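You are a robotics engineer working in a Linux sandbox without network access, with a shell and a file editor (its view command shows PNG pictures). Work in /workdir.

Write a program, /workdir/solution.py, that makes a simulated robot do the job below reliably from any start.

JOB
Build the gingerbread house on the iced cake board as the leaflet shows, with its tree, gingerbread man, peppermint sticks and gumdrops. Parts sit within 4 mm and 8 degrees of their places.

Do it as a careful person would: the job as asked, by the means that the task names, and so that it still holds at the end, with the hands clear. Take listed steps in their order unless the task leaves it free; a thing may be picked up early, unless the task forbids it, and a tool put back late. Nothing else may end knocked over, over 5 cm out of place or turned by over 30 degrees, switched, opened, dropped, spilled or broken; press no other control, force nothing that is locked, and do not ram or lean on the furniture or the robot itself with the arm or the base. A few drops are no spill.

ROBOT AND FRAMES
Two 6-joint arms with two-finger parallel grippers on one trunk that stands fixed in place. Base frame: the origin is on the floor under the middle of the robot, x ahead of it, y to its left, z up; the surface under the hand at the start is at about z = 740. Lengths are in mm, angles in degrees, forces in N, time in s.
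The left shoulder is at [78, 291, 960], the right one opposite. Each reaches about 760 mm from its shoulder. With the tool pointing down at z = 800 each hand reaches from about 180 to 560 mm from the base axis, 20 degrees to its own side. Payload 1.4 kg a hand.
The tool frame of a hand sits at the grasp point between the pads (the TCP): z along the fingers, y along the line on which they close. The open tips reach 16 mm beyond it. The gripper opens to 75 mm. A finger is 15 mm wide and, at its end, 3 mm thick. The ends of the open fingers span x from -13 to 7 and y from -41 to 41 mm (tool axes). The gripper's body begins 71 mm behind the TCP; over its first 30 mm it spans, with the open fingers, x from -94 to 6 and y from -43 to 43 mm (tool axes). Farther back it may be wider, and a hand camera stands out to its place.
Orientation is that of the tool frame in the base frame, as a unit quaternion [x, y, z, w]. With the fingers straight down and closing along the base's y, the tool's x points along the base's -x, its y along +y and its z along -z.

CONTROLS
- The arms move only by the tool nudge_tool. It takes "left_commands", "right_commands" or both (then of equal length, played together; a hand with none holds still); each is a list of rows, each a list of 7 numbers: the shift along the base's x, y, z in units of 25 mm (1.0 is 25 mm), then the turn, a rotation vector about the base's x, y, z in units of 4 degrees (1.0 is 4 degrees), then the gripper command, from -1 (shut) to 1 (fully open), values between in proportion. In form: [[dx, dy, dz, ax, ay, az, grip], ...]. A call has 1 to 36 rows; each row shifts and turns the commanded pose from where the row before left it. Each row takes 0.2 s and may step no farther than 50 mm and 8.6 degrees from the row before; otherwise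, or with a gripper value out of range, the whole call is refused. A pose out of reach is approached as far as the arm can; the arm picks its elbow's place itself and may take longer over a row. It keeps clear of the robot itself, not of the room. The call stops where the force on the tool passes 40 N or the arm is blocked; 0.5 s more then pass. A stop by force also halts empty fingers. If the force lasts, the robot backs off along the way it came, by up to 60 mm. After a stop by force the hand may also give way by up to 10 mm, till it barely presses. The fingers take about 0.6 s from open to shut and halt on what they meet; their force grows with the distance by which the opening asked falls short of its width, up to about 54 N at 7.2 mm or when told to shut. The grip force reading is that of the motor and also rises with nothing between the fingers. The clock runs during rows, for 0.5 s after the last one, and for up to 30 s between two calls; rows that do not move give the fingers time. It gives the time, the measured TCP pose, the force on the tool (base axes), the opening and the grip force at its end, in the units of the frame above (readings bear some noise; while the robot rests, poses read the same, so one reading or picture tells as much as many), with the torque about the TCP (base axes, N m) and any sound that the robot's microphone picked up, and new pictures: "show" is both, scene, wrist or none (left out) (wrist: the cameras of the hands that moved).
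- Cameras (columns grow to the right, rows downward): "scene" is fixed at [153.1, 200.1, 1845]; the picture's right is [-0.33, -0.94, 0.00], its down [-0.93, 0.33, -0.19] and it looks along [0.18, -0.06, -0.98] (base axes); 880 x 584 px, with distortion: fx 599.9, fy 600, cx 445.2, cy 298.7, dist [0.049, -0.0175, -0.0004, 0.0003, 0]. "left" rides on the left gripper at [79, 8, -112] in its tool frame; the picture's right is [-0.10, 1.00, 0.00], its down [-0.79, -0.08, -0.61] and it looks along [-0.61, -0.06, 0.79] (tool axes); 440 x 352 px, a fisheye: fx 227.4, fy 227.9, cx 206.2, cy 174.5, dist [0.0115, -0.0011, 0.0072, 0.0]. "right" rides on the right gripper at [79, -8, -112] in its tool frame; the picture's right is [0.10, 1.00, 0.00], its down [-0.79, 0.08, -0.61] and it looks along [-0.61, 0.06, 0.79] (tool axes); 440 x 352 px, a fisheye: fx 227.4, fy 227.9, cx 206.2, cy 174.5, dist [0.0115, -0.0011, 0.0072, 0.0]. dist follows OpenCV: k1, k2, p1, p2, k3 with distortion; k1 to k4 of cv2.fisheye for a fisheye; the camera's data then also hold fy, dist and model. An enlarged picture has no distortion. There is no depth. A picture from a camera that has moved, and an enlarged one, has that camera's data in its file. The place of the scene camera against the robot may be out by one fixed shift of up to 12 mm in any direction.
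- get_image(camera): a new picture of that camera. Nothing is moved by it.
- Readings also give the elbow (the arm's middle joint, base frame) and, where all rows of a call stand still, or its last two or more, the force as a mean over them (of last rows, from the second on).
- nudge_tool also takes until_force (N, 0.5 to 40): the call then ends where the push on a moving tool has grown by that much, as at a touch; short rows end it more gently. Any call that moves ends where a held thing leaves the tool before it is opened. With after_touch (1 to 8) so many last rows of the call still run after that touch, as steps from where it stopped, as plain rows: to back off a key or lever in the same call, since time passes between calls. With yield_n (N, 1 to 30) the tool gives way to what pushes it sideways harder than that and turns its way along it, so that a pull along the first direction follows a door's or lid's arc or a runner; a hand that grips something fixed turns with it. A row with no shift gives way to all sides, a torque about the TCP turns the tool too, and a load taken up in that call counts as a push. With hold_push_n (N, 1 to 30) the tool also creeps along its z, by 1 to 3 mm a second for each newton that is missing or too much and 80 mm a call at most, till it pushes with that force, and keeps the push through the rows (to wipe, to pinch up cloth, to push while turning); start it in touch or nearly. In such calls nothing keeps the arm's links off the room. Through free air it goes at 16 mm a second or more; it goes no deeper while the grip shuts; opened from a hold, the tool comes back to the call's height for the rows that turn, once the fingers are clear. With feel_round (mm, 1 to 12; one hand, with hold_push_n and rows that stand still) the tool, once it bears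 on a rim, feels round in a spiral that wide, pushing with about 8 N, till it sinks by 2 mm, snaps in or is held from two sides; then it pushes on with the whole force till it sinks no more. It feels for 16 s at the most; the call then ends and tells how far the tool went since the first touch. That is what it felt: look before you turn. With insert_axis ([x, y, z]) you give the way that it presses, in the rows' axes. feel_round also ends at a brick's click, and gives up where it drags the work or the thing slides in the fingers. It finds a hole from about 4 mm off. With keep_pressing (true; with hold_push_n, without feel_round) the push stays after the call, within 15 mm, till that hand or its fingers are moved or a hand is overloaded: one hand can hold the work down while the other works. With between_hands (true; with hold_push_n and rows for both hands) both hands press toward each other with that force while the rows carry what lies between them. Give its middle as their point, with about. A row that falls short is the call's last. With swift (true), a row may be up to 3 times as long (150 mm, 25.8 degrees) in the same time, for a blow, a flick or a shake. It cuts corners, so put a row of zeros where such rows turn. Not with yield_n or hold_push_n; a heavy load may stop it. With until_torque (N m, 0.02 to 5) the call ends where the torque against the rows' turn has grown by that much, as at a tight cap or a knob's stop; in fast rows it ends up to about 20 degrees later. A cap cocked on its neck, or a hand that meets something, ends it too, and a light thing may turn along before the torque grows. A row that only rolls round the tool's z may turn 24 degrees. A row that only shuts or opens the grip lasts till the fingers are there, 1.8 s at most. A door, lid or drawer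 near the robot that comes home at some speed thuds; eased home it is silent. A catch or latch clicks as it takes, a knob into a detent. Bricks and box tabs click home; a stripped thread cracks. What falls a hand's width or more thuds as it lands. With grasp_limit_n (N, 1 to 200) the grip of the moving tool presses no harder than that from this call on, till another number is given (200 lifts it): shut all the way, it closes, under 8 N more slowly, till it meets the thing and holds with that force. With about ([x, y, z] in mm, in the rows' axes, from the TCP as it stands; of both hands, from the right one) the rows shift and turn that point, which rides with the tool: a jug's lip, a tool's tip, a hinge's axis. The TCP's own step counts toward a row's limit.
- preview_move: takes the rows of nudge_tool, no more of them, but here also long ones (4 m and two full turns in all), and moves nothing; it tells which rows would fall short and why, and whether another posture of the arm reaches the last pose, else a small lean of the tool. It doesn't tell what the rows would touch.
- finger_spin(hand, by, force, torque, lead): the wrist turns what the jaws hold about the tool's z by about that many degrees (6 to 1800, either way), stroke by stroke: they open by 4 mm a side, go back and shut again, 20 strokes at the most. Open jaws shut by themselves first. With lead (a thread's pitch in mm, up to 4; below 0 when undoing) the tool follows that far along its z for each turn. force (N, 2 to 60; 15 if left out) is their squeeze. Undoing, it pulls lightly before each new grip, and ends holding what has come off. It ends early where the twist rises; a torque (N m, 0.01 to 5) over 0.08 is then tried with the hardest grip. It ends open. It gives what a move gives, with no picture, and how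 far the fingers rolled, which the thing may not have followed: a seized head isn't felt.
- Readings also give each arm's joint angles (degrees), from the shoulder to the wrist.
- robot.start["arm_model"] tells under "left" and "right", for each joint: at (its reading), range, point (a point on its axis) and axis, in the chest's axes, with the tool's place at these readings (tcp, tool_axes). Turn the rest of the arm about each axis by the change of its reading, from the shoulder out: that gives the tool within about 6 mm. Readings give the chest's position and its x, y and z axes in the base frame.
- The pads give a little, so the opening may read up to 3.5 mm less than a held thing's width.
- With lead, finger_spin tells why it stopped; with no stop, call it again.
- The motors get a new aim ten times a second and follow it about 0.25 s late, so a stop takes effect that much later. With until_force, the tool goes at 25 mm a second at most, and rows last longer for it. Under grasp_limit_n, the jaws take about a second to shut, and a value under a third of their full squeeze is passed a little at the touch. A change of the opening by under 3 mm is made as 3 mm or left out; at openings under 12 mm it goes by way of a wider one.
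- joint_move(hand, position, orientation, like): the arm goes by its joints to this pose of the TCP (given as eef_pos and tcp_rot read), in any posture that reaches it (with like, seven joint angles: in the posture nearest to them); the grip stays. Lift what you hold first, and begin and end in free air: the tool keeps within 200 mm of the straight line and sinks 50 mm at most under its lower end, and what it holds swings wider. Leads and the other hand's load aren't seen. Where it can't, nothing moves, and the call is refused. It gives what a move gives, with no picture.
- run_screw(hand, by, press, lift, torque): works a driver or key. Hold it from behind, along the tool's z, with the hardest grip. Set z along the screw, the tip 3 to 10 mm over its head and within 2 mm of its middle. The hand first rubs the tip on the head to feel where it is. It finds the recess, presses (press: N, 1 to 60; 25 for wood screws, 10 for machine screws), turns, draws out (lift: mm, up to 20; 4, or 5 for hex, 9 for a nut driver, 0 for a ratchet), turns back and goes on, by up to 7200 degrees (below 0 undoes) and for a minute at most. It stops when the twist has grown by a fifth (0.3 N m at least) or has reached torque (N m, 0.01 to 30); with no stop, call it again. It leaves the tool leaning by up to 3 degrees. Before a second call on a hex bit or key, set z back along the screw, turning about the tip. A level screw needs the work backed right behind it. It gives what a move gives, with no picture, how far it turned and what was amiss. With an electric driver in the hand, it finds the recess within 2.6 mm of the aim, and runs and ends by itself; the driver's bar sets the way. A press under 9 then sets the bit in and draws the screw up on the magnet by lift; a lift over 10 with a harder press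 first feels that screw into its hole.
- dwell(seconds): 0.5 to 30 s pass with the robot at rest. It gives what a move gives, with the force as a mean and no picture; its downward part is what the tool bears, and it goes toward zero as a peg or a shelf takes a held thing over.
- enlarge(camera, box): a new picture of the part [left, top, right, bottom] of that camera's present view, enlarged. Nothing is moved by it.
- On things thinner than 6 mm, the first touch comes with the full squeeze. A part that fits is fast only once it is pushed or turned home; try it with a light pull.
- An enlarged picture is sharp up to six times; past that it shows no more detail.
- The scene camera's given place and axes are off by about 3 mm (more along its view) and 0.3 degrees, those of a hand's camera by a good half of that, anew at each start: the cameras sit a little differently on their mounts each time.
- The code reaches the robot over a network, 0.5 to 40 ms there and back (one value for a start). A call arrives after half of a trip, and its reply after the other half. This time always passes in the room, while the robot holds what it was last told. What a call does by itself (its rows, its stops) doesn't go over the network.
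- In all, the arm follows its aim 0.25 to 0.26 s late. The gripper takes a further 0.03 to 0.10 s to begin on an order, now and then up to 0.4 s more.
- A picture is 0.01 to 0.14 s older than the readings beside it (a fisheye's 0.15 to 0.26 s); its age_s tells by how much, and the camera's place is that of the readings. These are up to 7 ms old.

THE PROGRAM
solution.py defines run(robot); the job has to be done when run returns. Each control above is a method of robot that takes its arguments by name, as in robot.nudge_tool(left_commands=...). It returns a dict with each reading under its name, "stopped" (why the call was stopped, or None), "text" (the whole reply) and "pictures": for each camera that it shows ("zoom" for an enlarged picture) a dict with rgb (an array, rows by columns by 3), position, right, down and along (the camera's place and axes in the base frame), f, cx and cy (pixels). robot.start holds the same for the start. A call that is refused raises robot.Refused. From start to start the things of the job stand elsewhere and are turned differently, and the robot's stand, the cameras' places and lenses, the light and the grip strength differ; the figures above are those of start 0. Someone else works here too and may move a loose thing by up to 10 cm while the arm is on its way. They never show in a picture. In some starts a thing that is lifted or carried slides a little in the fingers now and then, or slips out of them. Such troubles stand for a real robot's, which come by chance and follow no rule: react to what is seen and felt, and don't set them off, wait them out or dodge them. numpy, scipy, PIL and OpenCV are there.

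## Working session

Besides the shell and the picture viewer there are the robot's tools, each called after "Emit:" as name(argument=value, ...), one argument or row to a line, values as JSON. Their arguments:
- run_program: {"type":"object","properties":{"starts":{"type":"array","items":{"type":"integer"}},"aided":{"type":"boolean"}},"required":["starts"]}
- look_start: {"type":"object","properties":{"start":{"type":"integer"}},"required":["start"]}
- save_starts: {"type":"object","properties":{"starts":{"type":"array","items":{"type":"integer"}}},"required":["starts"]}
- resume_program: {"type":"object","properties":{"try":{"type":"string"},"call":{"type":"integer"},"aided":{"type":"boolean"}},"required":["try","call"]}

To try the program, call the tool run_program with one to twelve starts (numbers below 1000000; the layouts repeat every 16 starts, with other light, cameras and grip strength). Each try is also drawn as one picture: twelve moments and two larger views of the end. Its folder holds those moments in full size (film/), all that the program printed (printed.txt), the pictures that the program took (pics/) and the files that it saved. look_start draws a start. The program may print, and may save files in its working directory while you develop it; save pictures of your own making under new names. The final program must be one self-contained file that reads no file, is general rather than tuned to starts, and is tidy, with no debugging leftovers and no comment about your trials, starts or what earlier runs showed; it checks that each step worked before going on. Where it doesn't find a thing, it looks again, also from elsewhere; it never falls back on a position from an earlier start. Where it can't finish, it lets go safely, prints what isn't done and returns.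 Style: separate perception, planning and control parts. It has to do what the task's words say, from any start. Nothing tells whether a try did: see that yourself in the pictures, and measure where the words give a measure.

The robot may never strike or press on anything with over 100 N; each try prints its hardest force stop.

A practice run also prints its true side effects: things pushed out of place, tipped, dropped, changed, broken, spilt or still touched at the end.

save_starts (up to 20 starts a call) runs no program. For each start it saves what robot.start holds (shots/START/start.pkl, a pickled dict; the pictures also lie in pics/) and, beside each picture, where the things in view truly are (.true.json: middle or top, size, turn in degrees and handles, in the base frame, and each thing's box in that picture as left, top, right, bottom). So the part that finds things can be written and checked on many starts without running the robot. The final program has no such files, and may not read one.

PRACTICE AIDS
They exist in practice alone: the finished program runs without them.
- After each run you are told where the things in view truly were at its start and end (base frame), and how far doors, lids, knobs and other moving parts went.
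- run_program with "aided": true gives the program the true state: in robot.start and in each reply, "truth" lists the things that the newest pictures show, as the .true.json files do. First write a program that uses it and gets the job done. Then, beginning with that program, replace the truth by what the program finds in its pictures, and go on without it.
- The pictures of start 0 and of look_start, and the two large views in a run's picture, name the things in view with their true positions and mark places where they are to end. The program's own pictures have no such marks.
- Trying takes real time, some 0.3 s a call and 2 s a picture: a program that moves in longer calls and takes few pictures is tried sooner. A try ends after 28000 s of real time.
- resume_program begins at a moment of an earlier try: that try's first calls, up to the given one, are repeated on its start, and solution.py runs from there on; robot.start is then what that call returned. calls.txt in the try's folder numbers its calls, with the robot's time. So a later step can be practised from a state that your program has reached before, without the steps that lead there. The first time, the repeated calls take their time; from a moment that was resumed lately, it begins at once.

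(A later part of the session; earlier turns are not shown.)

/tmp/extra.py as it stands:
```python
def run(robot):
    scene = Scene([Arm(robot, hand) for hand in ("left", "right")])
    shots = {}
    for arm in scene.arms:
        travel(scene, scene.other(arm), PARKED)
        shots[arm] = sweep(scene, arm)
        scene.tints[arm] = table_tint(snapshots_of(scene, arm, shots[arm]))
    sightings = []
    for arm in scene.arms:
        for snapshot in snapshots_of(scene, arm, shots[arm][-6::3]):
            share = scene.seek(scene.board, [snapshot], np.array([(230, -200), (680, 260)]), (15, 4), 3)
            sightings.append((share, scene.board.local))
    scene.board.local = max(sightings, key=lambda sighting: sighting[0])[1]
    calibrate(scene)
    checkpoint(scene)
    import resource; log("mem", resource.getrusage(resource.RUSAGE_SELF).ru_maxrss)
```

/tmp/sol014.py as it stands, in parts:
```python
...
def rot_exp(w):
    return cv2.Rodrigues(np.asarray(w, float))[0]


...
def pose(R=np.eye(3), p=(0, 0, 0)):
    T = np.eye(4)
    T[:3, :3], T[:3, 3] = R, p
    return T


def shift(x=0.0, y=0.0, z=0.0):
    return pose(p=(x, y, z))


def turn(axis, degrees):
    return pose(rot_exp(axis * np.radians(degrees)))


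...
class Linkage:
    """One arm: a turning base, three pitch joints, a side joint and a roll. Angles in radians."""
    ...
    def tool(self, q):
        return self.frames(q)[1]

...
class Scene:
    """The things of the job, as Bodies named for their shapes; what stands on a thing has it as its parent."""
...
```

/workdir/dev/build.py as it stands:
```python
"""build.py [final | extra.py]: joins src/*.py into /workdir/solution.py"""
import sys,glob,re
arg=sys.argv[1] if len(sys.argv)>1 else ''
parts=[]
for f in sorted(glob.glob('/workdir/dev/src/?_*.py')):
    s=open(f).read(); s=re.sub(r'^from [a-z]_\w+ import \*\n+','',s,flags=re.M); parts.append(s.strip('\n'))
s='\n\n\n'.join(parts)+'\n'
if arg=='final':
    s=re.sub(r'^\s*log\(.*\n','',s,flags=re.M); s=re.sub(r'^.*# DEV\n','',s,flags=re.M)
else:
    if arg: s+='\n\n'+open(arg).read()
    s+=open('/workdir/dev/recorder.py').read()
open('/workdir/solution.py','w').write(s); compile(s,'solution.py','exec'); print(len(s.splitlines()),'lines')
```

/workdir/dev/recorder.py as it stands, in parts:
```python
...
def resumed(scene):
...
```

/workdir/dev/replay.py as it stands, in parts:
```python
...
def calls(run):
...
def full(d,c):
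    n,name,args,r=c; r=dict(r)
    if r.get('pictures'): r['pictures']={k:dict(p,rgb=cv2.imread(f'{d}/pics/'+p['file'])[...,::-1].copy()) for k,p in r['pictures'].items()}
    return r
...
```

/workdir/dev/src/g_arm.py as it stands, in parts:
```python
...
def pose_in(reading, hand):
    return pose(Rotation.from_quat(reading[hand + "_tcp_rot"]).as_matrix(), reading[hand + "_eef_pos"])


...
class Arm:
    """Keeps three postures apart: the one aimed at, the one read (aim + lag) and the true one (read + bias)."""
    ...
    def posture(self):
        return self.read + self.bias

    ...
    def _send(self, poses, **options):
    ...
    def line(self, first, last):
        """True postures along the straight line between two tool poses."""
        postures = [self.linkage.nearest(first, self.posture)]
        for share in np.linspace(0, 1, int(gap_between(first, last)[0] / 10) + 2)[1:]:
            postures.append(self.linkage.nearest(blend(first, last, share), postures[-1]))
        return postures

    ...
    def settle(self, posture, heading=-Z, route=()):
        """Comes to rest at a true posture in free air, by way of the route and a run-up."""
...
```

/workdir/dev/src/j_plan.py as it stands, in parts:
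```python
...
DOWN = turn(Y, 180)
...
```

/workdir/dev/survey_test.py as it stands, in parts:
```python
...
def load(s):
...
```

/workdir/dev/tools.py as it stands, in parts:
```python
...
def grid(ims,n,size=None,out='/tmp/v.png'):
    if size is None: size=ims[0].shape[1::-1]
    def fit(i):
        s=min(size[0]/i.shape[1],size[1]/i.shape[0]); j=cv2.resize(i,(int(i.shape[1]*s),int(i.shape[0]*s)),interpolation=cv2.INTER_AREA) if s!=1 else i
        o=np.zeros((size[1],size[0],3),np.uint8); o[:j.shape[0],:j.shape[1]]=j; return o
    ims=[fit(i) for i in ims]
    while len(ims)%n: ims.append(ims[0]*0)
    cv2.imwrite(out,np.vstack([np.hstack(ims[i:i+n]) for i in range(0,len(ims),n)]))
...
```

View /tmp/v.png

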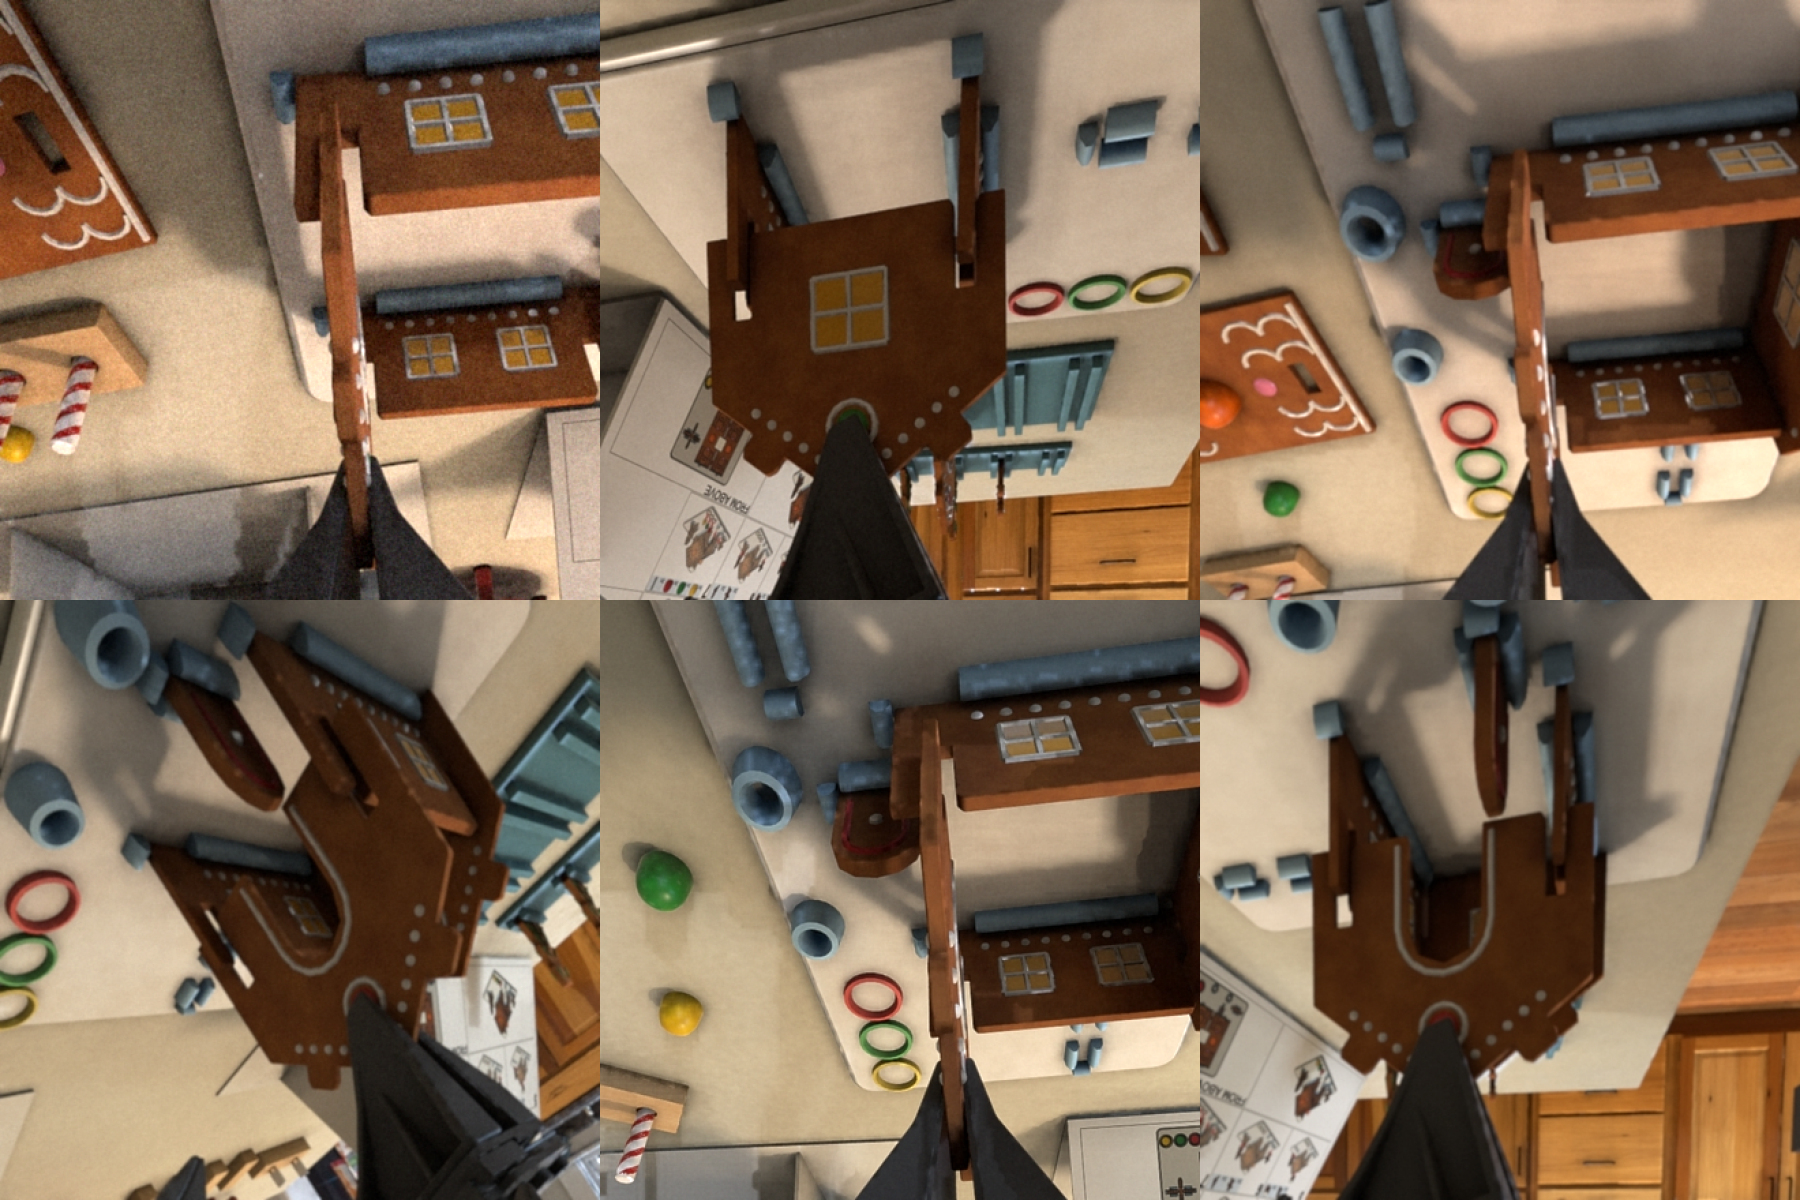

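```bash
cd /workdir/dev; cat > fz.py <<'EOF'
"""fz.py RUN a b: joint lag and force of each move"""
from replay import *
from g_arm import *
np.set_printoptions(suppress=True,precision=1,linewidth=200)
d,c=calls(sys.argv[1]); a,b=map(int,sys.argv[2:4])
L={h:Linkage(c[0][3],h) for h in ('left','right')}; aim={h:pose_in(c[0][3],h) for h in L}
for n,name,args,r in c:
    if name!='nudge_tool': continue
    for h in L:
        rows=args.get(h+'_commands')
        if not rows: continue
        q0=L[h].posture(aim[h])
        for w in rows: aim[h]=pose(rot_exp(np.radians(4*np.array(w[3:6])))@aim[h][:3,:3],aim[h][:3,3]+25*np.array(w[:3]))
        T=pose_in(r,h)
        if a<=n<=b: print(n,h[0],len(rows),'dq',np.degrees(L[h].posture(aim[h])-q0),'lag',np.degrees(L[h].posture(T)-L[h].posture(aim[h])),(T-aim[h])[:3,3],'F',r[h+'_wrist_force'],r[h+'_ft_torque'],r[h+'_finger_gap'], [l for l in r['text'].split('\n') if 'heard' in l or 'reach' in l] or '')
EOF
./py fz.py 019_start32 199 212;echo;  ./py fz.py 019_start41 190 203; ./py fz.py 019_start41 227 237; echo; ./py fz.py 019_start34 241 250; ./py tr.py 019_start41 wall,doorway 227 239;  ./py tr.py 019_start34 wall,doorway 241 253
```

```text
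199 l 9 dq [-0.6 -0.4  5.6 -5.3 -1.  -0.1] lag [-0.1  0.2 -0.2  1.2 -0.5 -0.7] [-3.7  3.1 -2.1] F [3.3, -3.2, -0.5] [0.03, 0.04, -0.05] 4.0 
202 l 9 dq [ 0.3 -0.3  0.4 -0.4  0.6  0.3] lag [-0.   0.2 -0.2  1.  -0.4 -0.8] [-3.3  2.6 -1.9] F [2.7, -1.5, -0.7] [-0.01, 0.05, -0.05] 4.0 
205 l 6 dq [ 0.  -0.3  3.  -2.6  0.1  0.4] lag [ 0.  -0.2  0.4  0.9 -0.4 -0.5] [-4.2  2.9 -0.9] F [1.1, -1.7, 0.5] [0.06, 0.03, -0.02] 4.0 
208 l 9 dq [-0.1  0.2  4.3 -4.4  0.  -0.1] lag [-0.1 -0.9  1.   0.2 -0.4 -0.4] [-3.   2.5  2.7] F [0.4, -1.1, 0.8] [0.05, 0.02, 0.0] 4.0 
211 l 8 dq [-0.1 -1.3 -5.   5.6 -0.   0.4] lag [-0.   0.1  0.4 -0.2 -0.3 -0.7] [-1.1  0.8 -2.7] F [0.2, -0.7, -0.8] [0.03, -0.01, -0.01] 4.0 

190 l 9 dq [ 0.  -1.4  7.4 -6.6 -0.2 -0.4] lag [-0.1 -0.2 -0.2  0.5 -0.5 -0.8] [-1.5  0.6  2.4] F [-0.2, 0.0, -0.2] [-0.01, 0.07, -0.04] 3.8 
193 l 7 dq [-0.1  0.8  2.  -2.5 -0.1 -0.1] lag [-0.1 -0.3  0.   0.2 -0.4 -0.5] [-0.9  0.1  2.5] F [0.1, 0.4, 0.6] [-0.02, 0.04, 0.01] 3.8 
196 l 9 dq [-0.1  0.2  4.3 -4.9  0.  -0.1] lag [ 0.1 -0.3 -0.1  0.4 -0.3 -0.3] [-1.4 -0.6  2.9] F [0.1, 0.8, 0.8] [-0.01, 0.03, -0.04] 3.8 
199 l 7 dq [ 0.   0.3  1.8 -2.4  0.1 -0.1] lag [ 0.1 -0.1 -0.4  0.7 -0.4 -0.2] [-1.5 -0.9  2.5] F [-1.5, 0.6, 0.0] [-0.01, 0.01, -0.01] 3.8 
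202 l 10 dq [ 0.1  1.4  3.2 -4.7  0.  -0.1] lag [ 0.  -0.4 -0.3  0.8 -0.5  0.1] [-1.8 -0.6  4. ] F [-0.2, 0.6, 3.7] [0.05, 0.16, -0.04] 3.8 
227 l 9 dq [ 0.1 -2.4  9.1 -7.1 -0.4 -0.3] lag [-0.2  0.4 -0.6  0.8 -0.7 -0.8] [-1.4  1.3 -0.8] F [0.8, 0.0, -1.8] [0.01, 0.03, -0.04] 3.6 
230 l 6 dq [ 0.  -0.2  2.3 -2.4  0.1 -0.1] lag [-0.1  0.2  0.2  0.2 -0.5 -0.3] [-2.3  1.  -2.1] F [2.8, -2.7, -0.8] [0.0, 0.02, -0.01] 3.6 
233 l 9 dq [-0.   0.6  3.9 -4.4 -0.1 -0.1] lag [-0.1 -0.1 -0.6  0.9 -0.4 -0.2] [-1.1  0.2  3.2] F [-2.7, 3.5, -0.6] [0.02, 0.0, -0.01] 3.6 
236 l 8 dq [ 0.1 -0.6 -6.4  6.4  0.3  0.6] lag [-0.1  0.1  0.3 -0.6 -0.5 -0.6] [ 0.1 -0.7 -2.3] F [0.0, 1.6, -1.7] [0.0, 0.02, -0.03] 3.6 

241 l 9 dq [-0.1 -0.2  0.2 -0.3 -0.4 -0.3] lag [-0.3 -0.2  1.  -0.3 -1.  -0.9] [-2.8  1.8 -3. ] F [3.7, -2.3, 0.4] [0.06, 0.03, -0.02] 3.8 
244 l 6 dq [ 0.1 -0.1  2.7 -2.5  0.2  0.1] lag [-0.2 -0.4  1.4 -0.5 -0.7 -0.8] [-3.2  2.2 -3.3] F [2.3, -1.3, -0.9] [0.0, 0.02, -0.01] 3.8 
247 l 9 dq [ 0.2  0.4  4.  -4.4  0.3  0. ] lag [-0.1 -0.7  0.9 -0.2 -0.8 -0.6] [-2.7  1.1  0.9] F [-0.4, 0.9, -0.7] [0.03, 0.03, -0.01] 3.8 
250 l 8 dq [ 0.1 -0.5 -6.4  6.5  0.2  0.3] lag [-0.1 -0.   1.1 -1.2 -0.4 -0.6] [ 0.5  0.2 -4.5] F [-0.1, -0.6, -1.6] [0.0, 0.01, -0.03] 3.8 
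227 nudge doorway gable [-1.1  0.3 65.5] yaw 1 tilt 1 | wall [ 0.5 -0.1  0. ] yaw 0 tilt 0 | wall [-1.  -1.8  0. ] yaw 0 tilt 0
230 nudge doorway gable [-1.  -0.7 55.5] yaw 1 tilt 1 | wall [ 0.5 -0.1  0. ] yaw 0 tilt 0 | wall [-1.  -1.8  0. ] yaw 0 tilt 0
233 nudge doorway gable [ 0.1 -2.7 40.5] yaw 1 tilt 1 | wall [ 0.5 -0.1  0. ] yaw 0 tilt 0 | wall [-1.  -1.8  0. ] yaw 0 tilt 0
236 nudge doorway gable [ 2.2 -4.6 65.5] yaw 1 tilt 1 | wall [ 0.5 -0.1  0. ] yaw 0 tilt 0 | wall [-1.  -0.8  0. ] yaw 1 tilt 0
239 nudge doorway gable [-0.1  0.3 66.5] yaw 0 tilt 1 | wall [ 0.5 -0.1  0. ] yaw 0 tilt 0 | wall [-1.  -0.8  0. ] yaw 1 tilt 0
241 nudge doorway gable [ 1.8 -0.3 66.5] yaw 0 tilt 1 | wall [-0.4 -0.9  0. ] yaw 0 tilt 0 | wall [-0.4 -1.4  0. ] yaw 0 tilt 0
244 nudge doorway gable [ 0.8  0.7 55.5] yaw 0 tilt 1 | wall [-0.4 -0.9  0. ] yaw 0 tilt 0 | wall [-0.4 -1.4  0. ] yaw 0 tilt 0
247 nudge doorway gable [ 1.6 -2.3 40.5] yaw 0 tilt 1 | wall [-0.4 -0.9  0. ] yaw 0 tilt 0 | wall [-0.4 -1.4  0. ] yaw 0 tilt 0
250 nudge doorway gable [ 5.5 -3.6 66.5] yaw 1 tilt 2 | wall [-0.3 -0.4  0. ] yaw 2 tilt 1 | wall [-0.4 -0.9  0. ] yaw 0 tilt 0
251 enlar doorway gable [ 5.5 -3.6 66.5] yaw 1 tilt 2 | wall [-0.4 -0.9  0. ] yaw 0 tilt 0 | wall [-0.4 -1.4  0. ] yaw 2 tilt 1
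252 enlar doorway gable [ 5.5 -3.6 66.5] yaw 1 tilt 2 | wall [-0.4 -0.9  0. ] yaw 0 tilt 0 | wall [-0.4 -2.4  0. ] yaw 2 tilt 1
253 nudge doorway gable [ 1.7 -1.3 70.5] yaw 0 tilt 1 | wall [-0.4 -0.9  0. ] yaw 0 tilt 0 | wall [-0.4 -1.4  0. ] yaw 2 tilt 0
```

```bash
cd /workdir/dev; cat > fric.py <<'EOF'
from replay import *
from g_arm import *
np.set_printoptions(suppress=True,precision=2,linewidth=200)
def moves(run):
    d,c=calls(run); L={h:Linkage(c[0][3],h) for h in ('left','right')}; aim={h:pose_in(c[0][3],h) for h in L}; out={h:[] for h in L}
    for n,name,args,r in c:
        if name!='nudge_tool': continue
        for h in L:
            rows=args.get(h+'_commands')
            if not rows: continue
            path=[]
            for w in rows:
                aim[h]=pose(rot_exp(np.radians(4*np.array(w[3:6])))@aim[h][:3,:3],aim[h][:3,3]+25*np.array(w[:3])); path.append(aim[h])
            if r['stopped'] or 'out of reach' in r['text']: return L,out
            q=(np.degrees(L[h].posture(pose_in(r,h)))+np.array(r[h+'_joint angles'])[Linkage.JOINTS])/2
            out[h].append((n,np.degrees(L[h].posture(np.array(path))),q,r[h+'_finger_force']))
    return L,out
def feats(L,q):
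    q=np.radians(q); a,b,c=q[:,1],q[:,1]+q[:,2]-L.crook,q[:,1:4].sum(1)
    return np.c_[np.ones(len(q)),np.sin(a),np.sin(b),np.sin(c),np.cos(c),np.cos(q[:,4]),np.sin(q[:,5])]
def states(M,j,d):
    x=M[0][1][0,j]; s=[]
    for n,path,q,f in M:
        for a in path[:,j]: x=min(max(x,a-d),a+d)
        s.append((x-path[-1,j])/d)
    return np.array(s)
if __name__=='__main__':
  for run in sys.argv[1:]:
    L,out=moves(run)
    for h,M in out.items():
        M=[m for m in M if np.isfinite(m[1]).all() and np.isfinite(m[2]).all()]
        q=np.array([m[2] for m in M]); lag=q-np.array([m[1][-1] for m in M]); F=feats(L[h],q); res=[]
        for j in range(6):
            best=None
            for d in np.arange(0.1,1.3,0.05):
                s=states(M,j,d); y=lag[:,j]-d*s; w=np.ones(len(y))
                for it in range(4):
                    k=np.linalg.lstsq(F*w[:,None],y*w,rcond=None)[0]; e=y-F@k; w=1/np.sqrt(1+(e/0.2)**2)
                sc=np.mean(np.minimum(np.abs(e),0.6))*1.25
                if best is None or sc<best[0]: best=(sc,d,k)
            res.append(best)
        print(run,h[0],len(M),'d',np.array([r[1] for r in res]),'res',np.array([r[0] for r in res]),'raw',lag.std(0))
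EOF
./py fric.py 019_start3{2,3,4,5,6} 019_start4{1,5}
```

```text
019_start32 l 108 d [0.1  0.2  0.2  0.3  0.35 0.4 ] res [0.1  0.21 0.37 0.32 0.14 0.15] raw [0.1  0.39 0.58 0.57 0.21 0.22]
019_start32 r 23 d [0.5  0.15 0.3  1.2  0.95 0.1 ] res [0.13 0.16 0.23 0.16 0.12 0.2 ] raw [0.18 0.19 0.25 0.23 0.14 0.25]
019_start33 l 101 d [0.1  0.15 0.1  0.4  0.25 0.2 ] res [0.11 0.18 0.26 0.24 0.14 0.19] raw [0.15 0.23 0.32 0.48 0.21 0.24]
019_start33 r 61 d [0.1  0.2  0.25 0.5  0.35 0.5 ] res [0.15 0.15 0.18 0.24 0.18 0.19] raw [0.2  0.31 0.33 0.5  0.35 0.61]
019_start34 l 167 d [0.1  0.15 0.1  0.4  0.9  0.4 ] res [0.11 0.24 0.37 0.32 0.17 0.18] raw [0.12 0.37 0.6  0.61 0.27 0.24]
019_start34 r 107 d [0.1  0.3  0.1  0.45 0.55 0.7 ] res [0.12 0.28 0.33 0.31 0.25 0.25] raw [0.22 0.73 0.49 0.55 0.78 0.67]
019_start35 l 118 d [0.1  0.3  0.15 0.35 0.4  0.4 ] res [0.09 0.22 0.28 0.25 0.16 0.14] raw [0.1  0.44 0.44 0.41 0.27 0.26]
019_start35 r 25 d [0.45 0.1  1.25 1.2  0.9  0.65] res [0.12 0.12 0.2  0.18 0.13 0.14] raw [0.2  0.25 0.31 0.27 0.21 0.22]
019_start36 l 88 d [0.1  0.2  0.1  0.4  0.5  0.85] res [0.11 0.14 0.16 0.22 0.13 0.13] raw [0.13 0.23 0.19 0.37 0.27 0.3 ]
019_start36 r 45 d [0.15 0.2  0.1  0.4  0.55 0.75] res [0.12 0.16 0.17 0.19 0.14 0.12] raw [0.14 0.29 0.21 0.35 0.2  0.38]
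019_start41 l 115 d [0.1  0.2  0.1  0.4  0.6  0.35] res [0.09 0.18 0.29 0.27 0.09 0.15] raw [0.1  0.29 0.32 0.42 0.13 0.21]
019_start41 r 22 d [0.1  0.35 1.25 1.2  0.2  0.9 ] res [0.14 0.13 0.2  0.12 0.16 0.18] raw [0.15 0.24 0.33 0.28 0.21 0.23]
019_start45 l 134 d [0.1  0.2  0.2  0.6  0.2  0.15] res [0.1  0.2  0.28 0.28 0.17 0.16] raw [0.11 0.35 0.36 0.61 0.52 0.24]
019_start45 r 24 d [0.4  0.25 1.25 0.1  0.1  0.15] res [0.1  0.16 0.23 0.16 0.13 0.17] raw [0.12 0.29 0.38 0.28 0.14 0.2 ]
```

```bash
cd /workdir/dev; cat > /tmp/x.py <<'EOF'
def run(robot):
    import pickle
    scene = Scene([Arm(robot, hand) for hand in ("left", "right")]); resumed(scene)
    arm = scene.arms[0]; out = []
    def rows(qs, tag):
        arm._send(list(arm.linkage.tool(np.array(qs)))); out.append((tag, np.degrees(qs[-1]), np.degrees(arm.read)))
    T = shift(448, 0, 900) @ turn(Z, -40) @ turn(Y, -20) @ DOWN
    q = arm.linkage.posture(T); arm.settle(q)
    for j in (1, 2, 3, 0):
        for k in [*range(1, 8), *range(7, -8, -1), *range(-7, 1)]:
            rows([q + np.radians(0.3 * k) * np.eye(6)[j]], f'j{j}')
    for rep in range(2):
        for k in [*range(1, 13), *range(11, -1, -1)]:
            rows([arm.linkage.posture(shift(z=-4 * k) @ T)] * (1 + 4 * rep), f'z{rep}')
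    for k in range(4):
        rows([q] * 10, 'rest')
    pickle.dump(out, open('out.pkl', 'wb'))
EOF
./py build.py /tmp/x.py
```

```text
1988 lines
```

Emit:
run_program(
  starts=[32],
)

```text
start 32: the program ran to its end; ended at 3 s after 1 calls; force stops 0; side effects: none; picture: runs/020_start32/film.png
truly, at the start (base frame, mm): iced cake board middle [421.0, 13.0, 752.0], turned 173.0 degrees; gingerbread wall middle [360.0, 250.0, 779.0], turned -95.0 degrees; doorway gable middle [463.0, 241.0, 801.0], turned -95.0 degrees; tree half middle [487.0, 419.0, 789.0], turned -97.0 degrees; gingerbread roof middle [351.0, -426.0, 752.0], turned -160.0 degrees; gingerbread wall middle [411.0, 246.0, 779.0], turned -95.0 degrees; window gable middle [515.0, 237.0, 801.0], turned -95.0 degrees; tree half middle [539.0, 412.0, 789.0], turned -97.0 degrees; gingerbread roof middle [395.0, -206.0, 752.0], turned 1.0 degrees; gingerbread door cookie middle [384.0, 432.0, 773.0], turned -97.0 degrees; gingerbread man middle [436.0, 426.0, 778.0], turned -97.0 degrees; gingerbread chimney middle [479.0, -453.0, 763.0], turned -34.0 degrees; peppermint stick middle [478.0, -202.0, 775.0], turned -91.0 degrees; peppermint stick middle [478.0, -242.0, 775.0], turned -91.0 degrees; red gumdrop middle [288.0, -185.0, 750.0], turned -28.0 degrees; green gumdrop middle [467.0, -304.0, 750.0], turned -119.0 degrees
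truly, at the end (base frame, mm): iced cake board middle [421.0, 13.0, 752.0], turned 173.0 degrees; gingerbread wall middle [360.0, 250.0, 779.0], turned -95.0 degrees; doorway gable middle [463.0, 241.0, 801.0], turned -95.0 degrees; tree half middle [487.0, 419.0, 789.0], turned -97.0 degrees; gingerbread roof middle [351.0, -426.0, 752.0], turned -160.0 degrees; gingerbread wall middle [411.0, 246.0, 779.0], turned -95.0 degrees; window gable middle [515.0, 237.0, 801.0], turned -95.0 degrees; tree half middle [539.0, 412.0, 789.0], turned -97.0 degrees; gingerbread roof middle [395.0, -206.0, 752.0], turned 1.0 degrees; gingerbread door cookie middle [384.0, 432.0, 773.0], turned -97.0 degrees; gingerbread man middle [436.0, 426.0, 778.0], turned -97.0 degrees; gingerbread chimney middle [479.0, -453.0, 763.0], turned -34.0 degrees; peppermint stick middle [478.0, -202.0, 775.0], turned -91.0 degrees; peppermint stick middle [478.0, -242.0, 775.0], turned -91.0 degrees; red gumdrop middle [288.0, -185.0, 750.0], turned -28.0 degrees; green gumdrop middle [467.0, -304.0, 750.0], turned -119.0 degrees
CRASH <run_path>.Interrupted: out of reach
```

```bash
cd /workdir/dev; cat > /tmp/a.py <<'EOF'
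import pickle,numpy as np,matplotlib; matplotlib.use('Agg'); import matplotlib.pyplot as plt
o=pickle.load(open('/workdir/runs/020_start32/out.pkl','rb'))
A=np.array([x[1] for x in o]); R=np.array([x[2] for x in o])
f,ax=plt.subplots(4,1,figsize=(15,11))
for j in range(4):
    ax[j].plot(R[:,j]-A[:,j],'.-'); ax[j].plot((A[:,j]-A[-1,j])/(3 if j<2 else 6),'k',lw=0.6); ax[j].grid(); ax[j].set_title(f'j{j}')
plt.tight_layout(); plt.savefig('/tmp/v.png',dpi=90)
EOF
./py /tmp/a.py
```

```text
Traceback (most recent call last):
  File "/tmp/a.py", line 1, in <module>
    import pickle,numpy as np,matplotlib; matplotlib.use('Agg'); import matplotlib.pyplot as plt
    ^^^^^^^^^^^^^^^^^^^^^^^^^^^^^^^^^^^^
ModuleNotFoundError: No module named 'matplotlib'
```

```bash
cd /workdir/dev; cat > /tmp/a.py <<'EOF'
from replay import *
d,c=calls('019_start32'); print([x[3]['left_joint angles'] for x in c if x[0]==202], [x[3]['left_eef_pos'] for x in c if x[0]==202])
EOF
./py /tmp/a.py; cat ../runs/020_start32/log.txt | head -3 | cut -c1-300
cat >> tools.py <<'EOF'
def plot(rows,size=(1400,240),out='/tmp/v.png'):
    """rows: list of (title, [series...]); a series is y or (x, y)"""
    ims=[]
    for title,series in rows:
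        S=[(np.arange(len(s)),np.asarray(s)) if not isinstance(s,tuple) else tuple(map(np.asarray,s)) for s in series]
        x0,x1=min(s[0].min() for s in S),max(s[0].max() for s in S); y0,y1=min(np.nanmin(s[1]) for s in S),max(np.nanmax(s[1]) for s in S)
        im=np.full((size[1],size[0],3),255,'u1'); px=lambda x,y:np.c_[45+(x-x0)/(x1-x0+1e-9)*(size[0]-55),size[1]-18-(y-y0)/(y1-y0+1e-9)*(size[1]-30)].astype(int)
        def ticks(a,b):
            st=10**np.floor(np.log10((b-a+1e-9)/3)); st*=(1 if (b-a)/st<8 else 2 if (b-a)/st<16 else 5); return np.arange(np.ceil(a/st)*st,b,st)
        for t in ticks(y0,y1): p=px(np.array([x0,x1]),np.array([t,t])); cv2.line(im,tuple(p[0].tolist()),tuple(p[1].tolist()),(220,)*3); cv2.putText(im,f'{t:.3g}',(2,p[0,1]+4),0,0.4,(0,0,0))
        for t in ticks(x0,x1): p=px(np.array([t,t]),np.array([y0,y1])); cv2.line(im,tuple(p[0].tolist()),tuple(p[1].tolist()),(220,)*3); cv2.putText(im,f'{t:.4g}',(p[0,0]-8,size[1]-4),0,0.4,(0,0,0))
        for (x,y),col in zip(S,[(200,0,0),(0,0,0),(0,0,220),(0,150,0),(200,0,200),(0,150,200)]*5):
            p=px(x,np.nan_to_num(y)); cv2.polylines(im,[p.reshape(-1,1,2)],False,col,1,cv2.LINE_AA)
            for a in p: cv2.circle(im,tuple(a.tolist()),2,col,-1)
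        cv2.putText(im,title,(60,14),0,0.5,(0,0,0)); ims.append(im)
    cv2.imwrite(out,np.vstack(ims))
EOF
```

```text
[[46.7, 50.5, 0.0, 48.9, 60.4, 106.9, 34.3]] [[437.1, -64.5, 908.9]]
[1 3s] INTERRUPTED left None (left hand out of reach, approached as far as the arm can: row 11 (row 11: the arm would meet the other arm; short by 7.0 mm and 1.0 degrees))
Traceback (most recent call last):
  File "solution.py", line 1986, in run
```

```bash
cd /workdir/dev; sed -i 's/^    T = shift(448.*/    scene.arms[1].settle(PARKED); T = arm.linkage.tool(np.radians([46.7, 50.5, 48.9, 60.4, 106.9, 34.3]))/' /tmp/x.py; ./py build.py /tmp/x.py
```

```text
1988 lines
```

Emit:
run_program(
  starts=[32],
)

```text
start 32: the program ran to its end; ended at 164 s after 174 calls; force stops 0; side effects: none; picture: runs/021_start32/film.png
truly, at the start (base frame, mm): iced cake board middle [421.0, 13.0, 752.0], turned 173.0 degrees; gingerbread wall middle [360.0, 250.0, 779.0], turned -95.0 degrees; doorway gable middle [463.0, 241.0, 801.0], turned -95.0 degrees; tree half middle [487.0, 419.0, 789.0], turned -97.0 degrees; gingerbread roof middle [351.0, -426.0, 752.0], turned -160.0 degrees; gingerbread wall middle [411.0, 246.0, 779.0], turned -95.0 degrees; window gable middle [515.0, 237.0, 801.0], turned -95.0 degrees; tree half middle [539.0, 412.0, 789.0], turned -97.0 degrees; gingerbread roof middle [395.0, -206.0, 752.0], turned 1.0 degrees; gingerbread door cookie middle [384.0, 432.0, 773.0], turned -97.0 degrees; gingerbread man middle [436.0, 426.0, 778.0], turned -97.0 degrees; gingerbread chimney middle [479.0, -453.0, 763.0], turned -34.0 degrees; peppermint stick middle [478.0, -202.0, 775.0], turned -91.0 degrees; peppermint stick middle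 [478.0, -242.0, 775.0], turned -91.0 degrees; red gumdrop middle [288.0, -185.0, 750.0], turned -28.0 degrees; green gumdrop middle [467.0, -304.0, 750.0], turned -119.0 degrees
truly, at the end (base frame, mm): iced cake board middle [421.0, 13.0, 752.0], turned 173.0 degrees; gingerbread wall middle [360.0, 250.0, 779.0], turned -95.0 degrees; doorway gable middle [463.0, 241.0, 801.0], turned -95.0 degrees; tree half middle [487.0, 419.0, 789.0], turned -97.0 degrees; gingerbread roof middle [351.0, -426.0, 752.0], turned -160.0 degrees; gingerbread wall middle [411.0, 246.0, 779.0], turned -95.0 degrees; window gable middle [515.0, 237.0, 801.0], turned -95.0 degrees; tree half middle [539.0, 412.0, 789.0], turned -97.0 degrees; gingerbread roof middle [395.0, -206.0, 752.0], turned 1.0 degrees; gingerbread door cookie middle [384.0, 432.0, 773.0], turned -97.0 degrees; gingerbread man middle [436.0, 426.0, 778.0], turned -97.0 degrees; gingerbread chimney middle [479.0, -453.0, 763.0], turned -34.0 degrees; peppermint stick middle [478.0, -202.0, 775.0], turned -91.0 degrees; peppermint stick middle [478.0, -242.0, 775.0], turned -91.0 degrees; red gumdrop middle [288.0, -185.0, 750.0], turned -28.0 degrees; green gumdrop middle [467.0, -304.0, 750.0], turned -119.0 degrees
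```

```bash
cd /workdir/dev; cat > /tmp/a.py <<'EOF'
from tools import *
o=pickle.load(open('/workdir/runs/021_start32/out.pkl','rb'))
A=np.array([x[1] for x in o]); R=np.array([x[2] for x in o])
plot([(f'j{j} lag; black: aim/k',[R[:,j]-A[:,j],np.clip((A[:,j]-A[-1,j])/(3 if j<2 else 6),-2,2)]) for j in range(4)])
EOF
./py /tmp/a.py
```

```text
(no output)
```

```bash
cd /workdir/dev; wc -l src/*
```

```text
  188 src/a_geometry.py
  144 src/b_kit.py
   32 src/c_hand.py
  245 src/d_vision.py
  115 src/e_search.py
   86 src/f_kinematics.py
  165 src/g_arm.py
  157 src/h_scene.py
  162 src/i_space.py
  119 src/j_plan.py
  159 src/k_moves.py
  275 src/l_handle.py
 1847 total
```

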